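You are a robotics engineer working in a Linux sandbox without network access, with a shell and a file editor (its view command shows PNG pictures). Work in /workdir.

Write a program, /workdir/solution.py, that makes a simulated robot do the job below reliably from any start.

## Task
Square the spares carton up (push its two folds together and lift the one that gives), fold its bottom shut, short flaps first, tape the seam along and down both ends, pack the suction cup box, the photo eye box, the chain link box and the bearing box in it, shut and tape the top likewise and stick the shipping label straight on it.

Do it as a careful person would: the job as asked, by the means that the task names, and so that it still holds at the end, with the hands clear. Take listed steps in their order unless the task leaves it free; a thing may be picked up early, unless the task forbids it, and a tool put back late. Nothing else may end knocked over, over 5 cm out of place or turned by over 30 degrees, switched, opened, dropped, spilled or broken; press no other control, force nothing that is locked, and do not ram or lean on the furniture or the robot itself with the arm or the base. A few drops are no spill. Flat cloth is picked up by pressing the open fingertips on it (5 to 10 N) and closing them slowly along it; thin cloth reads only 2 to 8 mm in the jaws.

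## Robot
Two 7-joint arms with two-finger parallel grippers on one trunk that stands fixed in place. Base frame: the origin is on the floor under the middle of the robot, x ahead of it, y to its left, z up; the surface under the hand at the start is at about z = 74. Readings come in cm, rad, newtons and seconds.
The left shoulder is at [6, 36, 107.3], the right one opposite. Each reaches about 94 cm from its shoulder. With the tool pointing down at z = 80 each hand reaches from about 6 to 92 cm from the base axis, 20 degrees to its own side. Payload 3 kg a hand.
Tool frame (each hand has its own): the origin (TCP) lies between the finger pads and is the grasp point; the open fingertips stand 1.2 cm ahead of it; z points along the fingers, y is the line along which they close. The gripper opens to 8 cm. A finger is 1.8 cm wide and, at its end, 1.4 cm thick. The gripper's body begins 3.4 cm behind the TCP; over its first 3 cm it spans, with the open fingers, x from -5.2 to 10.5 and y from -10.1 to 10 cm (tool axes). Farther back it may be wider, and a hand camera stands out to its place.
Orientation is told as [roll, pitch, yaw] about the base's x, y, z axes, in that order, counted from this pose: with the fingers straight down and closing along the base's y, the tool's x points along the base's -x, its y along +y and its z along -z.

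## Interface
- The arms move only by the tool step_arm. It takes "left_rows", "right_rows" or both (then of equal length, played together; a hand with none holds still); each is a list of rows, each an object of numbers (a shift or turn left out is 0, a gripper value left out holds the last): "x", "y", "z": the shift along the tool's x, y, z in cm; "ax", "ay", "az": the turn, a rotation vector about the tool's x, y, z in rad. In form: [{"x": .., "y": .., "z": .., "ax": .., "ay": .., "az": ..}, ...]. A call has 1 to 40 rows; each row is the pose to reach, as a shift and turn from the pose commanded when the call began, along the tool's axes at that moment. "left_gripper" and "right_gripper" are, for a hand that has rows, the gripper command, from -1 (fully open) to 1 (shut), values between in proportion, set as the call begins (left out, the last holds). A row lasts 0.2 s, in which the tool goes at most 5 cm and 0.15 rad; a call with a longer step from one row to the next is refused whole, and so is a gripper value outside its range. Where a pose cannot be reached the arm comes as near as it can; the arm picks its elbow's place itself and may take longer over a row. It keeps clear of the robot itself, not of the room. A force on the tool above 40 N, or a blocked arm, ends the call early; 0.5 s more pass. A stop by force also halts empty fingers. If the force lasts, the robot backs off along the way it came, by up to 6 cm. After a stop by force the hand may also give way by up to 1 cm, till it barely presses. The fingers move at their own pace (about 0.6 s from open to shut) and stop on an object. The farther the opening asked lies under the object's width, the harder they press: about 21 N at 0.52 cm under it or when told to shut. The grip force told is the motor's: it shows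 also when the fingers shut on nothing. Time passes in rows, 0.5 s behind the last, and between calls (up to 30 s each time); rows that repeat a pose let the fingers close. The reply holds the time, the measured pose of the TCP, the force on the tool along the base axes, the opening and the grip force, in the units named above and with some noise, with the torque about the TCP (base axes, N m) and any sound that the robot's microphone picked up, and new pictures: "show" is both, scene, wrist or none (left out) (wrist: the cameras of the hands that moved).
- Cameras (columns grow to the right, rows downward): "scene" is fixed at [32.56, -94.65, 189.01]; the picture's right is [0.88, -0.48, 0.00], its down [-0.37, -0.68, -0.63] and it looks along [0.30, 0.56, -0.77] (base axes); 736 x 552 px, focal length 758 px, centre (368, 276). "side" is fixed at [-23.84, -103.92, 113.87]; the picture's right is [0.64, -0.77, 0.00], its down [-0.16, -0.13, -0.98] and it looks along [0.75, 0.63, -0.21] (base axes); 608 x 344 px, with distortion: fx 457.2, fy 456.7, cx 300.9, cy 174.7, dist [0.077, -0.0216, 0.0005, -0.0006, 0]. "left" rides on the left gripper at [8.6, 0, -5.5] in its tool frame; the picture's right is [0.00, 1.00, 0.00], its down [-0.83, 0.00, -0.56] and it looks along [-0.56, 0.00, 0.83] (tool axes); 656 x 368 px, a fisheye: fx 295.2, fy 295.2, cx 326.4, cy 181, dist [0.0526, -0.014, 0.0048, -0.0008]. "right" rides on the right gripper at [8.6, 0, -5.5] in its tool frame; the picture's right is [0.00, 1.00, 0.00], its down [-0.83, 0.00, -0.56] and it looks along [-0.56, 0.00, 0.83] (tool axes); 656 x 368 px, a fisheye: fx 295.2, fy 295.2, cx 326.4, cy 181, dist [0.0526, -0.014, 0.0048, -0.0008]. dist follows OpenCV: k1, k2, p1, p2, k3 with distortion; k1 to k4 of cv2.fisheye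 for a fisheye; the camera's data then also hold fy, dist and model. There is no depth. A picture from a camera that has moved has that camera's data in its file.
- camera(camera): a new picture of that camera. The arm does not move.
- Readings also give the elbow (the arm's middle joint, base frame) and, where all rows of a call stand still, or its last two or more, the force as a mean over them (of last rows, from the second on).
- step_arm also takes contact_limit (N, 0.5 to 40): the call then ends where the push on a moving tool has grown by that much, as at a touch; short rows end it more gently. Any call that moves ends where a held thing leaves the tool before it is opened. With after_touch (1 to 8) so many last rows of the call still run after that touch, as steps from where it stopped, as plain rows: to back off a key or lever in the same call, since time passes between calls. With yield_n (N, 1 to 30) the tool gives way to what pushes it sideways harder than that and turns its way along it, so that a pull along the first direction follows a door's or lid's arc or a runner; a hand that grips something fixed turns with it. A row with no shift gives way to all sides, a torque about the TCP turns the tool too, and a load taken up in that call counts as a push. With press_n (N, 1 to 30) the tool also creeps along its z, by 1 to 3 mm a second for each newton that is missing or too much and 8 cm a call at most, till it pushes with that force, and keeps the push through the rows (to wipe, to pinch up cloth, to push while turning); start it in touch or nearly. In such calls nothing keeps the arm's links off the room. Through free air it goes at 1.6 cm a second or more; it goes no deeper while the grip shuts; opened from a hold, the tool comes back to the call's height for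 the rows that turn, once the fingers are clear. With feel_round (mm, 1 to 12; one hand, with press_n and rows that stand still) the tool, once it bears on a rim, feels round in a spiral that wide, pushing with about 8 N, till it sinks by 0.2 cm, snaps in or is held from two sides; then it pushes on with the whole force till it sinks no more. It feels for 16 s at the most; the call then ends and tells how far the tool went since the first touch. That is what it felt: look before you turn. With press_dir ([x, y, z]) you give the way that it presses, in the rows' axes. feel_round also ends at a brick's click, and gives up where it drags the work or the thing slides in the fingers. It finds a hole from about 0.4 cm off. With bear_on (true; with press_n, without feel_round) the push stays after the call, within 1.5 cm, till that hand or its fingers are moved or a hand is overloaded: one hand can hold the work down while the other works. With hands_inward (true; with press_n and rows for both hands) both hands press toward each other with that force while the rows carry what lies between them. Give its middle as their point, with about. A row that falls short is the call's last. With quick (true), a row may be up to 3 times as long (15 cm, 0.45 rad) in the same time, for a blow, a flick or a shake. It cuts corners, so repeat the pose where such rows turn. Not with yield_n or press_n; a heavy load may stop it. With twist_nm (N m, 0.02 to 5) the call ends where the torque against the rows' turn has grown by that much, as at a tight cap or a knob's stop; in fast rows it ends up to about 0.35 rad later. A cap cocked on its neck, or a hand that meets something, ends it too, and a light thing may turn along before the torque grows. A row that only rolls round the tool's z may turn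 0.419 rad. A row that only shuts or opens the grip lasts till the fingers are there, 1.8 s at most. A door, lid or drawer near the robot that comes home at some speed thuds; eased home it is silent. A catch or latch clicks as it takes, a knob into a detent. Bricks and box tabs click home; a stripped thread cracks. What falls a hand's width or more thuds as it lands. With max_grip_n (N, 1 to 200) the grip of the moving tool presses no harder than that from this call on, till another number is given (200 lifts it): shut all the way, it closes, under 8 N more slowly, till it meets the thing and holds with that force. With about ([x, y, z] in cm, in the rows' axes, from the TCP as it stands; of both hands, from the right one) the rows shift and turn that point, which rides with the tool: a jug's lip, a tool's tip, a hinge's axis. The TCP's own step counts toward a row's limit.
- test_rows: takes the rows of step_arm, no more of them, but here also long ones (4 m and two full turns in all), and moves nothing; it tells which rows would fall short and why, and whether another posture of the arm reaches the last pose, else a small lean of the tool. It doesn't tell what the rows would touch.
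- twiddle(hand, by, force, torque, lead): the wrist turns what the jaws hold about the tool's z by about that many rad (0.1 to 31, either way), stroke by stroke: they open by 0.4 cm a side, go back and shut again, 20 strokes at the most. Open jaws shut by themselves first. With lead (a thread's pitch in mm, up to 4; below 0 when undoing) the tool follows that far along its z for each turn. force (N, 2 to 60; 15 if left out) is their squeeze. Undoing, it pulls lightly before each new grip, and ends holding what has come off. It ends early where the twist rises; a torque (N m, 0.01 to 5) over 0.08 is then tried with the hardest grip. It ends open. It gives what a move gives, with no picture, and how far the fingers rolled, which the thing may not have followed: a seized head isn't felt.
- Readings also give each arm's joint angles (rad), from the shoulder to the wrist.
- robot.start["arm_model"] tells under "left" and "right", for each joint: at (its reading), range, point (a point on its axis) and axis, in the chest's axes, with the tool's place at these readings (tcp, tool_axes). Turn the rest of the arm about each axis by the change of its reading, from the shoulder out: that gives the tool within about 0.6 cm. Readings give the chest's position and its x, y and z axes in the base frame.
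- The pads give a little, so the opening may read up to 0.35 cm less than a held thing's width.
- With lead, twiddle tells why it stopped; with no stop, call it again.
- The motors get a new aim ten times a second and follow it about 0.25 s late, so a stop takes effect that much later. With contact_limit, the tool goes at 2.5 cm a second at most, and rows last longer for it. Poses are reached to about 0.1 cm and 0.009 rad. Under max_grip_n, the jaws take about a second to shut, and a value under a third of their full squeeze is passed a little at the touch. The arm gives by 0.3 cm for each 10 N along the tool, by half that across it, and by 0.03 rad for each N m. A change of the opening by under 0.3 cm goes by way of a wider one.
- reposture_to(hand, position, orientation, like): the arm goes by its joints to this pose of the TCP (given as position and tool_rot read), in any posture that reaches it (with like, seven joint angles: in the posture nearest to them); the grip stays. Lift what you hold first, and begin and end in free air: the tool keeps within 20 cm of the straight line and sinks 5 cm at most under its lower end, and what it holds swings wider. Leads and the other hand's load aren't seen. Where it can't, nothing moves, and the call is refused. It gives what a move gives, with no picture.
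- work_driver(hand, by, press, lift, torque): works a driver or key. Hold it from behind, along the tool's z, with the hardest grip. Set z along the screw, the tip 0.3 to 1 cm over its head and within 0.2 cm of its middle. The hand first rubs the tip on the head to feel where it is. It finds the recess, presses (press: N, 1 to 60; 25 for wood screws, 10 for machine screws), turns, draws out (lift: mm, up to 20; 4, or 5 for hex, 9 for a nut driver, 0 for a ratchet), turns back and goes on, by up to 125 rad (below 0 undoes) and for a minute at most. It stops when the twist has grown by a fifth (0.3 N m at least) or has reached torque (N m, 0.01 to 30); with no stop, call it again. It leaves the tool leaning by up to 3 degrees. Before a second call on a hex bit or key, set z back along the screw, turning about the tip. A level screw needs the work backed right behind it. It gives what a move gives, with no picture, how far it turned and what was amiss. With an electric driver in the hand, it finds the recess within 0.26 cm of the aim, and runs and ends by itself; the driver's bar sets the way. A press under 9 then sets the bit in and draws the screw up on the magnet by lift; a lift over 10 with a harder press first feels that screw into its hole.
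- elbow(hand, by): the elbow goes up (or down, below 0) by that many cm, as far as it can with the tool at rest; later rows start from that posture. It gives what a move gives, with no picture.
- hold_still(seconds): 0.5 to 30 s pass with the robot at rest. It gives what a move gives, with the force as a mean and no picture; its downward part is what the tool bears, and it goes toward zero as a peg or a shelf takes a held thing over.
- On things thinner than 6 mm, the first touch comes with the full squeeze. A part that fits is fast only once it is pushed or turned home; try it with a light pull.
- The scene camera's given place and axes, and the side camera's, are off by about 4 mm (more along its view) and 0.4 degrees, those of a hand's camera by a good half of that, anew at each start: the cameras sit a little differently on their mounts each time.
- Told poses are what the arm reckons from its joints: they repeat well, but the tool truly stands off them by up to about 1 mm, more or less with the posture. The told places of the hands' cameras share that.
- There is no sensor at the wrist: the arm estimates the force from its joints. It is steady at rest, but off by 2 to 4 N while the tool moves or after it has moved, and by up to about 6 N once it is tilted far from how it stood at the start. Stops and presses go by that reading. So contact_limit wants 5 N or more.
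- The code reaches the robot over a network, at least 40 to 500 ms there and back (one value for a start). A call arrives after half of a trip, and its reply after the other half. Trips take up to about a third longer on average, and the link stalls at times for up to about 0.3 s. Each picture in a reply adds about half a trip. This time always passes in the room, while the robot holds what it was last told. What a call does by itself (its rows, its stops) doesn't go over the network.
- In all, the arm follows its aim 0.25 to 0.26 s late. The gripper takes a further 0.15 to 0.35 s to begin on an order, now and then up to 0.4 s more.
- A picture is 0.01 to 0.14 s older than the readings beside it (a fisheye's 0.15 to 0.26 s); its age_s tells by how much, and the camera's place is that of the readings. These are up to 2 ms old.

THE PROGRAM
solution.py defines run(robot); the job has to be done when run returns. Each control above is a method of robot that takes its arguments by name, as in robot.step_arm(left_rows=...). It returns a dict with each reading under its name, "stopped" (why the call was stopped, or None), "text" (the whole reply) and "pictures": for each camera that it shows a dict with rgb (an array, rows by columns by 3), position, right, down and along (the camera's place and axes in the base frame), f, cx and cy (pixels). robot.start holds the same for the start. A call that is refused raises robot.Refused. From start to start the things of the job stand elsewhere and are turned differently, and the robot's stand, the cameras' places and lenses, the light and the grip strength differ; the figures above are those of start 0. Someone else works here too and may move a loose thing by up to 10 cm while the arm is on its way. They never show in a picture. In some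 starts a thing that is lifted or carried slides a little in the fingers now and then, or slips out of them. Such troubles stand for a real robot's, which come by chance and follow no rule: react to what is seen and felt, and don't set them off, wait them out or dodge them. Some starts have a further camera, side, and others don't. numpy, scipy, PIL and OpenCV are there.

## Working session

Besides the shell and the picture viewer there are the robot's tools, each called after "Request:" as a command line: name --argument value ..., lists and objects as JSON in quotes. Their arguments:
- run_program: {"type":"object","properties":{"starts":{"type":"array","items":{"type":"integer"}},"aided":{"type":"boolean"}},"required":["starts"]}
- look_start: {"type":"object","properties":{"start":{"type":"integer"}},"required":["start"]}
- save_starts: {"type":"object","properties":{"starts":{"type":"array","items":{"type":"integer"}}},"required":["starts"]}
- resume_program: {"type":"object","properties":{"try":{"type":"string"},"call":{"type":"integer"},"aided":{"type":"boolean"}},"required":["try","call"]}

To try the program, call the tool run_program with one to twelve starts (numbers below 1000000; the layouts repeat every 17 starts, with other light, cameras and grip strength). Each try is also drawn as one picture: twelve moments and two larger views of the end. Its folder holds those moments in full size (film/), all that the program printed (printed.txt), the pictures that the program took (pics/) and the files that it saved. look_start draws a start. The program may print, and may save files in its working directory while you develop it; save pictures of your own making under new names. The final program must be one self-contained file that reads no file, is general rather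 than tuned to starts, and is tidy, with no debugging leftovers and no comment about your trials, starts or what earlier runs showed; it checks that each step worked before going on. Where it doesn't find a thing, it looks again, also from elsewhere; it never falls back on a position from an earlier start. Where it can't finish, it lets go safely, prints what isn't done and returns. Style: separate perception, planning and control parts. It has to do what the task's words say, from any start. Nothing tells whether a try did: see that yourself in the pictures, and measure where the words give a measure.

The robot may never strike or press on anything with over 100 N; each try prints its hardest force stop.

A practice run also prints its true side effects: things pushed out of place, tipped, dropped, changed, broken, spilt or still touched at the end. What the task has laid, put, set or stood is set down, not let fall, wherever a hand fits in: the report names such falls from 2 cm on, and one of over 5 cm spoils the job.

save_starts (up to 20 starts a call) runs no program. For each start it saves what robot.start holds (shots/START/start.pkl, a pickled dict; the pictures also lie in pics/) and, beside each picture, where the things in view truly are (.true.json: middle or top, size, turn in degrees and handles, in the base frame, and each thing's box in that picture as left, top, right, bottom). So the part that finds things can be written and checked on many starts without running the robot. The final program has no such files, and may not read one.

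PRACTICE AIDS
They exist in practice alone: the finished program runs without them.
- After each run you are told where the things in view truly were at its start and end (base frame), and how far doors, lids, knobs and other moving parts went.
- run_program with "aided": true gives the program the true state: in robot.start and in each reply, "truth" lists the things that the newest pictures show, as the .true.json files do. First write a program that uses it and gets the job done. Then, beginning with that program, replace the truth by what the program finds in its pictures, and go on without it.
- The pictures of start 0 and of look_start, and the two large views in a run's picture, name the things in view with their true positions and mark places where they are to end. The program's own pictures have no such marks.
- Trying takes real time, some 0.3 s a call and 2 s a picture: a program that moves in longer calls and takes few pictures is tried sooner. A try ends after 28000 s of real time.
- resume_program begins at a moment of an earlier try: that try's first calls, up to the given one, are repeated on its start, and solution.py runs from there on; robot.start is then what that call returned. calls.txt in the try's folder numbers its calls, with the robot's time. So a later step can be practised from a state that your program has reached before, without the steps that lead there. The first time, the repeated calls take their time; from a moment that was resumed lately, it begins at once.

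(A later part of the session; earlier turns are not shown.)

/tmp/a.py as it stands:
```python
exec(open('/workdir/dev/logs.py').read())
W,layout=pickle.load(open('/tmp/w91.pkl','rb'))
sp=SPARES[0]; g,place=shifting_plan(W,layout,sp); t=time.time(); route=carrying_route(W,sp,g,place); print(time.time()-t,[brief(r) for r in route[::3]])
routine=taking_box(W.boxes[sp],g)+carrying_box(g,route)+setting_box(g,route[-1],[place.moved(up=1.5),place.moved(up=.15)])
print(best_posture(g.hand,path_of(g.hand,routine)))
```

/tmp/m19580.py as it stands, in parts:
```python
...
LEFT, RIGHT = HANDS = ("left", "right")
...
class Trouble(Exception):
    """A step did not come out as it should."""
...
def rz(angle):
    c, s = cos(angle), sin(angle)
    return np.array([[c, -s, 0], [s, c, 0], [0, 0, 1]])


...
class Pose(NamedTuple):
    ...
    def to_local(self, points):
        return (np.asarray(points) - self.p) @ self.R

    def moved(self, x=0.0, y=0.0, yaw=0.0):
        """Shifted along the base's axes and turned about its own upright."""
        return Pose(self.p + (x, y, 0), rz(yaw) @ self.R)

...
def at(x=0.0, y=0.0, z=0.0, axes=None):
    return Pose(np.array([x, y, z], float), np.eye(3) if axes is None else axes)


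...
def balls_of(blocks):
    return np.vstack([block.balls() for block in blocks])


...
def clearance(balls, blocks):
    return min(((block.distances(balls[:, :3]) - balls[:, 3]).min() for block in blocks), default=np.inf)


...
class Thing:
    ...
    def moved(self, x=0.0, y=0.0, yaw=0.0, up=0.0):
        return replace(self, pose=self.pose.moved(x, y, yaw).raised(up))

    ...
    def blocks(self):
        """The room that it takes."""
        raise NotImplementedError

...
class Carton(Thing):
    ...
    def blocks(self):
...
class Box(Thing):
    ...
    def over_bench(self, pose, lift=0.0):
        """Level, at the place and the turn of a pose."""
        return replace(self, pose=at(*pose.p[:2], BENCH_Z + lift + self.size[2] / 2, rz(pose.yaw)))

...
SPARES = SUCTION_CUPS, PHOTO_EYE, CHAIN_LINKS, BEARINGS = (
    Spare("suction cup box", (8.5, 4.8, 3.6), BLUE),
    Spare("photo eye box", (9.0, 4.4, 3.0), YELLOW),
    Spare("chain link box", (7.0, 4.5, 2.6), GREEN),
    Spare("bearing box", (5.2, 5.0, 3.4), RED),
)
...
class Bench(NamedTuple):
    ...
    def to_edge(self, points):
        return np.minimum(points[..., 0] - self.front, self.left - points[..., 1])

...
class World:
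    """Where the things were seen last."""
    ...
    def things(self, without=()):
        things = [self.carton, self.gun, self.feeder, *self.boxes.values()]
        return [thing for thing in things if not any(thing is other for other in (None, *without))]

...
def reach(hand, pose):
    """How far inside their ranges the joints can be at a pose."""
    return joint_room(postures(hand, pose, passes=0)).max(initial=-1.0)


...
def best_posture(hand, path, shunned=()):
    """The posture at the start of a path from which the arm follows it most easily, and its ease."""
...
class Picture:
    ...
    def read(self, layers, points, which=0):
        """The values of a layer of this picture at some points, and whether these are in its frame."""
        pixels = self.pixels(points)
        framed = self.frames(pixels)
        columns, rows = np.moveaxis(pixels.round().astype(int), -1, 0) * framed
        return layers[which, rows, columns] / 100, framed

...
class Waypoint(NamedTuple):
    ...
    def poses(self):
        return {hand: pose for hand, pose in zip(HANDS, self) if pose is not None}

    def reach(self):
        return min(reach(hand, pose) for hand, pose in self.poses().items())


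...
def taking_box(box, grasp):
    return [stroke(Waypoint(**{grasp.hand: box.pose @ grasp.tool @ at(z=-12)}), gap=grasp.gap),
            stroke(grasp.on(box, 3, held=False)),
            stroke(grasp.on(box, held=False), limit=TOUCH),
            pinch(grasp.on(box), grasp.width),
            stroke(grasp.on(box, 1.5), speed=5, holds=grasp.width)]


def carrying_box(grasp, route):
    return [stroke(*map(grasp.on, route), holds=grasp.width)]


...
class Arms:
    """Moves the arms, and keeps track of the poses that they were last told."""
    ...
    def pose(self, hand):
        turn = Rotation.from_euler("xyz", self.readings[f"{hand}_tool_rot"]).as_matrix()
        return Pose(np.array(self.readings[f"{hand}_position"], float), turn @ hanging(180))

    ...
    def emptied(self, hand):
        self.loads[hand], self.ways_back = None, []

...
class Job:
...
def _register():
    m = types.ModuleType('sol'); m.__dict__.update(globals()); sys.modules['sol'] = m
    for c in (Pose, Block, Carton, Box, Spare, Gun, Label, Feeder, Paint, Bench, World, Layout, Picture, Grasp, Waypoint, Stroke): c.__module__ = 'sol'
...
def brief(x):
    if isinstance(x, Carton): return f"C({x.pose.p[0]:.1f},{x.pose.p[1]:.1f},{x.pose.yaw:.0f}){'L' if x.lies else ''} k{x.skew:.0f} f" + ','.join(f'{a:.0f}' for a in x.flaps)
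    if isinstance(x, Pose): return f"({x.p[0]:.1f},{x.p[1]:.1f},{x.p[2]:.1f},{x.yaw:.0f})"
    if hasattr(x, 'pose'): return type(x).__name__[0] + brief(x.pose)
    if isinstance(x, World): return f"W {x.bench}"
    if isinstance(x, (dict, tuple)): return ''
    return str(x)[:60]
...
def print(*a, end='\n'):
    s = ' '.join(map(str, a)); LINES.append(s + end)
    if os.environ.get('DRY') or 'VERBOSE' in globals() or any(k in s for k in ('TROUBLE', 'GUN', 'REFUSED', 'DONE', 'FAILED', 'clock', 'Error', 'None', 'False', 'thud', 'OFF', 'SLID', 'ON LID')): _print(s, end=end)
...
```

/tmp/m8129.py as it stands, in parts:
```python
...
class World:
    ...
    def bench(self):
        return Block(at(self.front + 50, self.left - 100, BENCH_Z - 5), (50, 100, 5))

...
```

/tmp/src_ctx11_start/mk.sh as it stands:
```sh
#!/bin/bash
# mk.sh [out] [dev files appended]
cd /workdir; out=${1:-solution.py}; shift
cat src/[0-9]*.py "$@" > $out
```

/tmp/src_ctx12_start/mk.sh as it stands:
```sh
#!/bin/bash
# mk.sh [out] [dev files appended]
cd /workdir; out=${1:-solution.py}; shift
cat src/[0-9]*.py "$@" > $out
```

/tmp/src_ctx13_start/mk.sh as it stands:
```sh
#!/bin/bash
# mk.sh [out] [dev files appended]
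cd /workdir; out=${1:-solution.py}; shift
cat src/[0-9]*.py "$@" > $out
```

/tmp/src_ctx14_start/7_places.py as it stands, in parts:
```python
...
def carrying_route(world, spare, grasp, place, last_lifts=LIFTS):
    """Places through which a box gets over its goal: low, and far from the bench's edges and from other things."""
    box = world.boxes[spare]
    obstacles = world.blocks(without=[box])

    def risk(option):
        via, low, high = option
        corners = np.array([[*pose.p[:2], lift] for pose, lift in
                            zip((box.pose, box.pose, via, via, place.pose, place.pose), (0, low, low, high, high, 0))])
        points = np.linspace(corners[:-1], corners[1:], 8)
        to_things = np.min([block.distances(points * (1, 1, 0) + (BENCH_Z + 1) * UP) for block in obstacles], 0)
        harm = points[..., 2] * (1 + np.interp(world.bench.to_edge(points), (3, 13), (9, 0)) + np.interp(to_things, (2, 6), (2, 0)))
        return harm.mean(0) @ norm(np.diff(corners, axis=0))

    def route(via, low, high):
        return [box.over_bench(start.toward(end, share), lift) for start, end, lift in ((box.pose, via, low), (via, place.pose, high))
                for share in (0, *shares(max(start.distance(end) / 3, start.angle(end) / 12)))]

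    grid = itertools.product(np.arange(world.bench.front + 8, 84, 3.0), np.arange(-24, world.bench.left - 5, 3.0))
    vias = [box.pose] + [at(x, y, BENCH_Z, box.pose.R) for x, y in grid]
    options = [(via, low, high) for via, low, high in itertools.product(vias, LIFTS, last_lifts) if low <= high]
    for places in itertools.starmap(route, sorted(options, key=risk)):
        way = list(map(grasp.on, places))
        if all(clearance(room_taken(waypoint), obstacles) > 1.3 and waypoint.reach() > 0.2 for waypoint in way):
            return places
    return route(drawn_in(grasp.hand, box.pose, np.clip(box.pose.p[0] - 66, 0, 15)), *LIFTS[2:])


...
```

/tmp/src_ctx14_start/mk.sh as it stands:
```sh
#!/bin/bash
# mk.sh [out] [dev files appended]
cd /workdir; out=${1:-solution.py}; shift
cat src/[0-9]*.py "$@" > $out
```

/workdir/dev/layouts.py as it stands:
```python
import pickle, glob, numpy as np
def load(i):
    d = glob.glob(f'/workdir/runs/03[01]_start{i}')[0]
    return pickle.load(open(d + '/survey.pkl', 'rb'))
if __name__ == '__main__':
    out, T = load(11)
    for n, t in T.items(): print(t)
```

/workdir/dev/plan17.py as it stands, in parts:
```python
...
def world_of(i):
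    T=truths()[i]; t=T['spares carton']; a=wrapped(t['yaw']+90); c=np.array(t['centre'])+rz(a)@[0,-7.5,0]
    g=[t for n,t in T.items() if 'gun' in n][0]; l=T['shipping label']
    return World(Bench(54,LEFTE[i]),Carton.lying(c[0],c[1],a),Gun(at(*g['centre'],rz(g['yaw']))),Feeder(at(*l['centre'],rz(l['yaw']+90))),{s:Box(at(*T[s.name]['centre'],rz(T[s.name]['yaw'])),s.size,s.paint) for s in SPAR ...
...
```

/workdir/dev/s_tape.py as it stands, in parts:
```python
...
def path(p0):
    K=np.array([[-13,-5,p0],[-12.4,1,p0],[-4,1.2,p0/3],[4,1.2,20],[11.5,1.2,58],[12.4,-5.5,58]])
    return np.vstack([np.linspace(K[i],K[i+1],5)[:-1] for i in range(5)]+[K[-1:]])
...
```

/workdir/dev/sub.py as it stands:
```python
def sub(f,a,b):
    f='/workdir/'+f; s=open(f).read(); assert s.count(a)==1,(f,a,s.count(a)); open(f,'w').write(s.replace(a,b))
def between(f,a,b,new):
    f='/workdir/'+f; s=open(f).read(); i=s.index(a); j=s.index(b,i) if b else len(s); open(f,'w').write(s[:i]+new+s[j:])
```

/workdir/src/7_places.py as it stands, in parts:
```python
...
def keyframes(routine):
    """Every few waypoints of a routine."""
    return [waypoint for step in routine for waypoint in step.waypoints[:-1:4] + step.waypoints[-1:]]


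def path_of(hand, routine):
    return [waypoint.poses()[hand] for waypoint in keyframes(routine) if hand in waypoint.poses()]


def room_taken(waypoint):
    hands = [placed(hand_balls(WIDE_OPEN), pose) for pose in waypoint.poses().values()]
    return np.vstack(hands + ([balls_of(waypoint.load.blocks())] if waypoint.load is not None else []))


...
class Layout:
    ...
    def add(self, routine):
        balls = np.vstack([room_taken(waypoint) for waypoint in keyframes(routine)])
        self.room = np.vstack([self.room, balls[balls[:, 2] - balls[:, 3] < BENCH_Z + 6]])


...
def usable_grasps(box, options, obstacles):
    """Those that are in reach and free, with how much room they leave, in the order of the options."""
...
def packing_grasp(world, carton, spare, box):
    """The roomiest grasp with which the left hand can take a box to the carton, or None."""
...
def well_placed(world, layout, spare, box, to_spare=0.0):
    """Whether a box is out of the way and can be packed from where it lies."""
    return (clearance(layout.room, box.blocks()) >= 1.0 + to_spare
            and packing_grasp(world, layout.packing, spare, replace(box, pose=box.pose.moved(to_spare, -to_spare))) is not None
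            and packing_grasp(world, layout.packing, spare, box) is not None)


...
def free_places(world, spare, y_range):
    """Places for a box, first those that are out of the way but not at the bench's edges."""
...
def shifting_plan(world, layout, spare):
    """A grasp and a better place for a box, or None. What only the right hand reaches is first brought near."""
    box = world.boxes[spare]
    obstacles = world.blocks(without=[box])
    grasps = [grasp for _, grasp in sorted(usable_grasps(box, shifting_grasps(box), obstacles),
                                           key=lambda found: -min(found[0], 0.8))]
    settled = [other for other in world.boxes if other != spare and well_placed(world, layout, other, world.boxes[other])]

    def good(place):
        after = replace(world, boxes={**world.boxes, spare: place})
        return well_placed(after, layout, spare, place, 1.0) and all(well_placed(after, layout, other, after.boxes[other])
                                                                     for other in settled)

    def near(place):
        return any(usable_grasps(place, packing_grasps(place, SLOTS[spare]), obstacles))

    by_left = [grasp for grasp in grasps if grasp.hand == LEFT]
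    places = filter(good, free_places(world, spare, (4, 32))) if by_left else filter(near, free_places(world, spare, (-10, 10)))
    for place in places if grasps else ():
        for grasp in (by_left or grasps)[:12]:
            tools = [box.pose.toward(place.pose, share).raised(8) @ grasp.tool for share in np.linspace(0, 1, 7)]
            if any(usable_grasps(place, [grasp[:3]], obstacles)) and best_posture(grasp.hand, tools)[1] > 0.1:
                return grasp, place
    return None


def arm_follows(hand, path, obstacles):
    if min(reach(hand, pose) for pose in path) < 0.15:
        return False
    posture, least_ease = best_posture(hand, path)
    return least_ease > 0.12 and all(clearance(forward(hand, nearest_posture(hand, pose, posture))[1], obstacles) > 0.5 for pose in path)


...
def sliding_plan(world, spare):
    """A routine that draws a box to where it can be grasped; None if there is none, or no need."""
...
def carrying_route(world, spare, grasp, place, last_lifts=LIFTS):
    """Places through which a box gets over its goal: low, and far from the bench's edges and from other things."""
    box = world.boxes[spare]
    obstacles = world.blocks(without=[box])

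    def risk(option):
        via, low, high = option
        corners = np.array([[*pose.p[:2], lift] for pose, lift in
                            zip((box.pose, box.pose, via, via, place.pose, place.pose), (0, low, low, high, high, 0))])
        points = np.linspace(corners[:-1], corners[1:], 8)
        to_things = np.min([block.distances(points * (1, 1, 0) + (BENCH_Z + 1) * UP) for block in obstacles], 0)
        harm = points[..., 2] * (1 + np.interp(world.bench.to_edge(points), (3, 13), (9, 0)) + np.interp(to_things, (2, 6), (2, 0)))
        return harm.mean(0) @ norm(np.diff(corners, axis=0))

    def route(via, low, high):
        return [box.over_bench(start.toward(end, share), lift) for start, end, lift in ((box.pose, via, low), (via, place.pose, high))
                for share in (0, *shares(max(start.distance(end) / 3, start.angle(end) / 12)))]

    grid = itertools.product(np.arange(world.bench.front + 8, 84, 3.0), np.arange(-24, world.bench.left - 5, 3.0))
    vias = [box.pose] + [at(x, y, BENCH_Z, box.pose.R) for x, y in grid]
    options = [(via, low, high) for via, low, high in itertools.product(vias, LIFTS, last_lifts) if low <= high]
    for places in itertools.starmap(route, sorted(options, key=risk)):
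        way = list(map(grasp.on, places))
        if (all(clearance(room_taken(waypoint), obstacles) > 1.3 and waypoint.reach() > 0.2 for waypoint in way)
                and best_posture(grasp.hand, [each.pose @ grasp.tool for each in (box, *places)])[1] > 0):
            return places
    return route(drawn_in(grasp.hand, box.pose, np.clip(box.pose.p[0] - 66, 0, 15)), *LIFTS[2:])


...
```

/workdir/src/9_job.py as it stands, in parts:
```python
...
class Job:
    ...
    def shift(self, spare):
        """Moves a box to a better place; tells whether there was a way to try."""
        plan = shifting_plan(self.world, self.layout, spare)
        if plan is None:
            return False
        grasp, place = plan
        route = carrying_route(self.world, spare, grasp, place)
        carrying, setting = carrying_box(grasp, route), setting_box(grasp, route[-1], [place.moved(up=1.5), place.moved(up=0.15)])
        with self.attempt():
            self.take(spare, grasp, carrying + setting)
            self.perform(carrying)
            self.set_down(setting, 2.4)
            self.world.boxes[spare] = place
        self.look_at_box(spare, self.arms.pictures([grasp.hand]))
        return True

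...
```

```bash
cd /workdir; python3 - <<'E'
import sys; sys.path.insert(0,'dev')
from sub import *
sub('src/7_places.py','''        if (all(clearance(room_taken(waypoint), obstacles) > 1.3 and waypoint.reach() > 0.2 for waypoint in way)
                and best_posture(grasp.hand, [each.pose @ grasp.tool for each in (box, *places)])[1] > 0):
            return places''','''        if all(clearance(room_taken(waypoint), obstacles) > 1.3 and waypoint.reach() > 0.2 for waypoint in way):
            return places''')
between('src/7_places.py','    by_left = [grasp for','def arm_follows(','''    def can_carry(grasp, route):
        return best_posture(grasp.hand, path_of(grasp.hand, taking_box(box, grasp) + carrying_box(grasp, route)))[1] > 0.05

    by_left = [grasp for grasp in grasps if grasp.hand == LEFT]
    places = filter(good, free_places(world, spare, (4, 32))) if by_left else filter(near, free_places(world, spare, (-10, 10)))
    for place in places if grasps else ():
        beeline = [box.over_bench(end.pose, 8) for end in (box, place)]
        for grasp in (by_left or grasps)[:12]:
            if any(usable_grasps(place, [grasp[:3]], obstacles)) and can_carry(grasp, beeline):
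                if can_carry(grasp, route := carrying_route(world, spare, grasp, place)):
                    return grasp, route, place
    return None


''')
sub('src/7_places.py','"""A grasp and a better place for a box, or None.','"""A grasp, a route and a better place for a box, or None.')
sub('src/9_job.py','''        grasp, place = plan
        route = carrying_route(self.world, spare, grasp, place)
''','''        grasp, route, place = plan
''')
E
sed -i 's/g,place=shifting_plan(W,layout,sp); t=time.time(); route=carrying_route(W,sp,g,place)/t=time.time(); g,route,place=shifting_plan(W,layout,sp)/' /tmp/a.py; OMP_NUM_THREADS=1 python3 /tmp/a.py; ls dev/*.py | tr '\n' ' '
```

```text
2.238650321960449 ['B(93.2,-24.7,78.5,33)', 'B(85.7,-21.5,78.5,33)', 'B(78.2,-18.2,78.5,33)', 'B(70.8,-15.0,78.5,33)', 'B(72.2,-9.6,81.3,46)', 'B(74.4,-1.4,81.3,65)', 'B(76.5,6.8,81.3,84)']
(array([ 0.08,  0.82, -0.  ,  1.53,  1.38,  0.35,  1.4 ]), np.float64(0.357628347749658))
```

```bash
cd /workdir; sed -n 1,22p dev/plan17.py | cut -c1-260; cat > /tmp/a.py <<'E'
exec(open('/workdir/dev/plan17.py').read().split("if __name__")[0])
f=lambda t:f'{t.pose.p[0]:.0f},{t.pose.p[1]:.0f},{t.pose.yaw:.0f}'
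for i in range(17):
    w=world_of(i); print(i,f'{w.bench.front:.0f} {w.bench.left:.0f}',' '.join(map(f,w.things())))
E
OMP_NUM_THREADS=1 python3 /tmp/a.py
```

```text
import sys, time; sys.path.insert(0,'/workdir/dev')
import subprocess; import glob; exec(''.join(open(n).read() for n in sorted(glob.glob('/workdir/src/[0-9]*.py'))))
from layouts import load
import os, pickle
EDGE={11:58,12:58.5,16:58.5}; LEFTE=[38,44,38,33,33,38,27,27,36,48,38,48,43,33,33,27,48]
def truths():
    if not os.path.exists('/tmp/T.pkl'): pickle.dump([load(i)[1] for i in range(17)],open('/tmp/T.pkl','wb'))
    return pickle.load(open('/tmp/T.pkl','rb'))
def world_of(i):
    T=truths()[i]; t=T['spares carton']; a=wrapped(t['yaw']+90); c=np.array(t['centre'])+rz(a)@[0,-7.5,0]
    g=[t for n,t in T.items() if 'gun' in n][0]; l=T['shipping label']
    return World(Bench(54,LEFTE[i]),Carton.lying(c[0],c[1],a),Gun(at(*g['centre'],rz(g['yaw']))),Feeder(at(*l['centre'],rz(l['yaw']+90))),{s:Box(at(*T[s.name]['centre'],rz(T[s.name]['yaw'])),s.size,s.paint) for s in SPARES})
def f(c): return f"({c.pose.p[0]:.0f},{c.pose.p[1]:.0f},{c.pose.yaw:.0f})"
if __name__=='__main__':
  for i in map(int,sys.argv[1:]) if sys.argv[1:] else range(17):
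    t0=time.time(); w=world_of(i); L=Layout(w); t1=time.time()
    print(i,*[f(getattr(L,k)) for k in 'opening standing folding taping turned packing'.split()],end=' | ')
    for _ in range(14):
        bad=sorted([s for s,b in w.boxes.items() if not well_placed(w,L,s,b)],key=lambda s:-w.boxes[s].pose.p[1])
        if not bad: break
        for s in bad:
            p=shifting_plan(w,L,s)
0 54 38 74,-31,-19 81,-66,33 89,1,-13 76,-4,-122 73,9,73 63,9,4 83,18,-81
1 54 44 67,-25,-2 77,-52,21 85,0,-8 62,9,61 62,30,2 72,14,-84 72,25,-92
2 54 38 75,-30,12 77,-66,15 91,-9,2 62,-4,-5 69,6,-162 79,-4,-15 83,5,-12
3 54 33 71,-40,-5 86,-63,26 84,-5,-6 60,-4,-122 62,15,-163 70,-11,-137 69,-1,-164
4 54 33 67,-40,13 80,-68,30 87,4,-2 62,-3,52 77,-10,-20 67,15,35 78,1,12
5 54 38 69,-21,-0 86,-53,32 87,4,22 65,4,-78 66,29,75 75,4,11 74,21,172
6 54 27 67,-44,-4 74,-70,16 86,-7,-10 94,-25,33 66,-2,112 75,-16,-135 64,-13,-52
7 54 27 72,-42,-0 75,-76,10 86,-9,0 76,-7,-112 80,4,-114 73,-17,-27 88,-20,85
8 54 36 72,-37,-0 75,-71,10 86,-4,0 64,-15,179 59,2,-64 73,-11,48 74,-3,-14
9 54 48 71,-24,26 86,-53,-12 89,14,3 68,23,84 62,22,85 71,8,150 78,23,38
10 54 38 70,-34,6 79,-65,8 90,3,-27 71,-3,-108 73,20,-110 91,-12,51 58,-9,-30
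11 54 48 67,-21,9 86,-56,4 89,13,-25 63,10,8 76,9,68 61,21,42 90,-11,54
12 54 43 71,-28,10 86,-57,34 89,12,-17 66,-3,-90 79,3,-105 69,21,32 70,12,-33
13 54 33 76,-39,4 80,-65,10 87,2,13 75,-8,171 72,13,-175 65,3,175 65,-7,134
14 54 33 71,-41,14 84,-64,7 78,-6,-4 72,7,14 67,-4,-66 66,15,3 68,-14,-126
15 54 27 72,-42,-0 75,-76,10 86,-9,0 62,-14,-87 77,-3,131 90,-26,-20 77,-17,97
16 54 48 73,-22,19 84,-58,34 90,9,-31 64,6,101 74,14,-53 86,22,9 77,32,-7
```

```bash
cd /workdir; cat > dev/x_fuzz.py <<'E'
"""XFILE for dry.py: random layouts, moved boxes and slips"""
_world_of=world_of; BASE=[_world_of(i) for i in range(17)]
def world_of(seed):
    global RNG,MOVE,SEEN
    RNG=r=np.random.default_rng(seed); left=r.uniform(27,48); w=World(Bench(54,left)); MOVE=[r.integers(0,8)]; SEEN=set()
    def free(t,room=1.2): return clearance(balls_of(t.blocks()),w.blocks())>room and w.bench.to_edge(balls_of(t.blocks())).min()>0
    for name in ('carton','gun','feeder'):
        while True:
            b=BASE[r.integers(17)]; t=getattr(b,name).moved(r.uniform(-1.5,1.5),left-b.bench.left+r.uniform(-2,2),r.uniform(-5,5))
            if not w.things() or free(t): setattr(w,name,t); break
    for s in SPARES:
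        while True:
            b=BASE[r.integers(17)]; p=b.boxes[SPARES[r.integers(4)]].pose.p+r.uniform(-2,2,3)
            t=Box(at(p[0],p[1]+left-b.bench.left,74+s.size[2]/2,rz(r.uniform(-180,180))),s.size,s.paint)
            if free(t): w.boxes[s]=t; break
    return w
def _free(s,t): return clearance(balls_of(t.blocks()),TRUE.blocks(without=[TRUE.carton,TRUE.boxes[s]])+JOB.world.carton.blocks())>0.3 and TRUE.bench.to_edge(t.pose.p)>3
_play2=Arms.play
def play(self,step):
    name=(NAMES.get(id(step)) or '').split(':')[0]; l=step.waypoints[-1].load
    if isinstance(l,Box):
        s=[s for s in SPARES if s.paint==l.paint][0]; (h,),=[step.waypoints[-1].poses()]
        if name=='pinch':
            MOVE[0]-=1
            for _ in range(20*(MOVE[0]==-1)):
                t=TRUE.boxes[s].moved(*RNG.uniform(5,10)*rz(RNG.uniform(0,360))[:2,0])
                if _free(s,t): TRUE.boxes[s]=t; self.emptied(h); raise Trouble('quiet')
        if name=='carrying_box' and RNG.random()<.15:
            k=RNG.integers(len(step.waypoints)); t=l.over_bench(step.waypoints[k].load.pose).moved(yaw=RNG.normal()*10)
            if _free(s,t): _play2(self,step._replace(waypoints=step.waypoints[:k+1])); TRUE.boxes[s]=t; self.emptied(h); raise Trouble('quiet')
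    elif JOB.world and 'box' not in name and name not in ('pinch','','back_off','travel','remember','reposture'):
        others={s.name[:2]:TRUE.boxes[s] for s in JOB.world.boxes}
        if 'label' not in name: others['feeder']=TRUE.feeder
        if JOB.world.gun and 'gun' not in name: others['gun']=TRUE.gun
        for n,t in others.items():
            c=min(clearance(room_taken(w),t.blocks()) for w in keyframes([step]))
            if c<0.3 and (name,n) not in SEEN: SEEN.add((name,n)); _print(f'  NEAR s{STEP} {name} {n} {c:.1f} {brief(t)}',flush=True)
    _play2(self,step)
Arms.play=play
_note2=Job.note
Job.note=lambda self,t: str(t)=='quiet' or _note2(self,t)
_fp=find_packed
def find_packed(p,c,s): return _fp(p,c,s) if (np.abs(c.pose.to_local(TRUE.boxes[s].pose.p))[:2]<(7.5,11)).all() else None
def print(*a,**k):
    s=' '.join(map(str,a))
    if '!!' in s:
        import re; v=[float(x) for x in re.findall(r'(?:m|err|dq|apart|links)(-?\d+\.\d+)',s)]
        if not (v[1]>.3 or v[2]>.7 or v[3]<-3 or v[4]<-1): return
    if 'label clear' in s or '?? ease' in s or (s[0].isdigit() and s.endswith(']')): return
    _print(*a,**k,flush=True)
Job.go=_go
E
cat > dev/fuzz.sh <<'E'
cd /workdir; export OMP_NUM_THREADS=1 XFILE=dev/x_fuzz.py
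nice python3 dev/dry.py $(seq $1 2 $2) > /tmp/fa.txt 2>&1 & nice python3 dev/dry.py $(seq $(($1+1)) 2 $2) > /tmp/fb.txt 2>&1; wait
E
cat > dev/fuzzout.sh <<'E'
cat /tmp/fa.txt /tmp/fb.txt | cut -c1-200 | uniq | tr '\n' '~' | sed -e 's/~DONE clock \([0-9]*\)[^~]*cpu \([0-9]*\)[^~]*/ ok \1 c\2/g' -e 's/== start//g' -e 's/\(ok [0-9]* c[0-9]*\)~/\1;/g' | tr '~' '\n'
E
timeout 560 bash dev/fuzz.sh 100 115; bash dev/fuzzout.sh
```

```text
 100 ok 1304 c73; 102 ok 1345 c136; 104 ok 1400 c194; 106 ok 1293 c251; 108 ok 1380 c309; 110 ok 1208 c359; 112 ok 1402 c434; 114
    !! back_off:2290 m0.04(lq4) err14.8 dq0.20 apart37.5 links22.5
  [1162] TROUBLE s9 the bearing box does not get into the carton < pack:2487  [69.  8. 91.] [ 64. -30. 113.]
FAILED clock 1172 calls 790 pics 109 real 70 cpu 503 MB 111
 101 ok 1488 c78; 103
    !! back_off:2290 m0.03(lq4) err5.2 dq0.20 apart23.5 links16.8 ok 1405 c147; 105 ok 1393 c211; 107 ok 1272 c262; 109 ok 1272 c322; 111
    !! back_off:2290 m0.03(lq4) err0.6 dq0.15 apart28.8 links21.4 ok 1372 c397; 113 ok 1376 c472; 115
    !! back_off:2290 m0.03(lq4) err0.8 dq0.14 apart26.2 links22.1 ok 1397 c543;
```

```bash
cd /workdir; cat >> dev/x_fuzz.py <<'E'
_give_up=Job.give_up
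def give_up(self):
    w=self.world; _print('   ',f'left {w.bench.left:.0f}',*map(brief,w.things())); _register(); pickle.dump((w,self.layout),open(f'/tmp/fail{i}.pkl','wb'))
Job.give_up=give_up
E
grep -n -A8 "^def drawn_in" src/*.py | cut -c1-170; (OMP_NUM_THREADS=1 XFILE=dev/x_fuzz.py python3 dev/dry.py 114 116 118 & OMP_NUM_THREADS=1 XFILE=dev/x_fuzz.py python3 dev/dry.py 117 119 121 >/tmp/fb.txt; wait; cat /tmp/fb.txt) 2>&1 | cut -c1-220
```

```text
src/3_arm.py:31:def drawn_in(hand, pose, by):
src/3_arm.py-32-    """The pose brought level toward the hand's shoulder."""
src/3_arm.py-33-    return Pose(pose.p + by * unit((MIRROR[hand] @ SHOULDER - pose.p) * (1, 1, 0)), pose.R)
src/3_arm.py-34-
src/3_arm.py-35-
src/3_arm.py-36-def hand_balls(gap):
src/3_arm.py-37-    side = (gap + FINGER) / 2
src/3_arm.py-38-    return np.vstack([PALM, *(ball_row((x, y, 0.55), (x, y, -2.8), 0.72, 4) for x in (-0.3, 0.3) for y in (-side, side))])
src/3_arm.py-39-
== start 114
    !! back_off:2290 m0.04(lq4) err14.8 dq0.20 apart37.5 links22.5
  [1162] TROUBLE s9 the bearing box does not get into the carton < pack:2487  [69.  8. 91.] [ 64. -30. 113.]
FAILED     left 42 C(65.0,-7.0,57) k90 f0,0,-76,0 G(74.3,-54.9,76.9,20) F(88.3,6.1,81.5,-32) B(68.2,7.6,75.7,84)
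clock 1162 calls 786 pics 109 real 72 cpu 72 MB 107
== start 116
    !! back_off:2290 m0.04(lq4) err14.8 dq0.20 apart25.0 links22.5
DONE clock 1493 calls 951 pics 126 real 85 cpu 155 MB 107
== start 118
DONE clock 1398 calls 888 pics 120 real 67 cpu 222 MB 108
== start 117
DONE clock 1411 calls 897 pics 119 real 80 cpu 80 MB 107
== start 119
DONE clock 1347 calls 850 pics 116 real 67 cpu 147 MB 107
== start 121
DONE clock 1348 calls 851 pics 112 real 69 cpu 215 MB 108
```

```bash
cd /workdir; cat > /tmp/a.py <<'E'
exec(open('/workdir/dev/logs.py').read())
W,L=pickle.load(open('/tmp/fail114.pkl','rb')); sp=SPARES[3]; b=W.boxes[sp]
print(packing_grasp(W,W.carton,sp,b),shifting_plan(W,L,sp) is not None,well_placed(W,L,sp,b))
r=sliding_plan(W,sp); print(r and [w.poses() and list(w.poses().values())[0].p.round(1) for s in r for w in s.waypoints])
W.carton=L.aside; print(brief(L.aside),shifting_plan(W,L,sp) is not None)
E
OMP_NUM_THREADS=1 python3 /tmp/a.py
```

```text
None True False
None
C(65.0,-25.0,20) k90 f0,0,0,0 True
```

```bash
cd /workdir; cat > /tmp/a.py <<'E'
exec(open('/workdir/dev/logs.py').read())
W,L=pickle.load(open('/tmp/fail114.pkl','rb')); sp=SPARES[3]
for _ in range(3):
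    g,route,place=shifting_plan(W,L,sp); W.boxes[sp]=place; pg=packing_grasp(W,W.carton,sp,place); print(g.hand,brief(place),pg is not None)
    if pg: break
E
OMP_NUM_THREADS=1 python3 /tmp/a.py; cat dev/x_fuzz.py > /tmp/xf.py; cat >> /tmp/xf.py <<'E'
def trace(n):
    f=getattr(Job,n)
    def g(self,*a):
        b=brief(TRUE.boxes[a[0]])
        try: r=f(self,*a); return r
        finally: STEP>8 and _print('  ',n,b,'->',brief(TRUE.boxes[a[0]]),sys.exc_info()[1] or '')
    setattr(Job,n,g)
for n in ('shift','slide','put_in'): trace(n)
E
OMP_NUM_THREADS=1 XFILE=/tmp/xf.py python3 dev/dry.py 114 | cut -c1-160
```

```text
left B(79.0,31.0,75.7,90) True
== start 114
   put_in B(80.0,27.0,75.7,111) -> B(81.1,33.4,75.7,111) quiet
   shift B(81.1,33.4,75.7,111) -> B(81.1,33.4,75.7,106) 
   shift B(81.1,33.4,75.7,106) -> B(79.0,31.0,75.9,90) 
   put_in B(79.0,31.0,75.9,90) -> B(74.8,8.6,75.7,100) quiet
    !! back_off:2290 m0.04(lq4) err14.8 dq0.20 apart37.5 links22.5
   shift B(74.8,8.6,75.7,100) -> B(79.0,31.0,75.9,90) 
   put_in B(79.0,31.0,75.9,90) -> B(78.7,28.3,75.7,80) quiet
   put_in B(78.7,28.3,75.7,80) -> B(73.2,7.6,75.7,84) quiet
   shift B(73.2,7.6,75.7,84) -> B(73.2,7.6,75.7,84) 
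   slide B(73.2,7.6,75.7,84) -> B(68.2,7.6,75.7,84) 
  [1162] TROUBLE s9 the bearing box does not get into the carton < pack:2487  [69.  8. 91.] [ 64. -30. 113.]
FAILED     left 42 C(65.0,-7.0,57) k90 f0,0,-76,0 G(74.3,-54.9,76.9,20) F(88.3,6.1,81.5,-32) B(68.2,7.6,75.7,84)
clock 1162 calls 786 pics 109 real 59 cpu 60 MB 107
```

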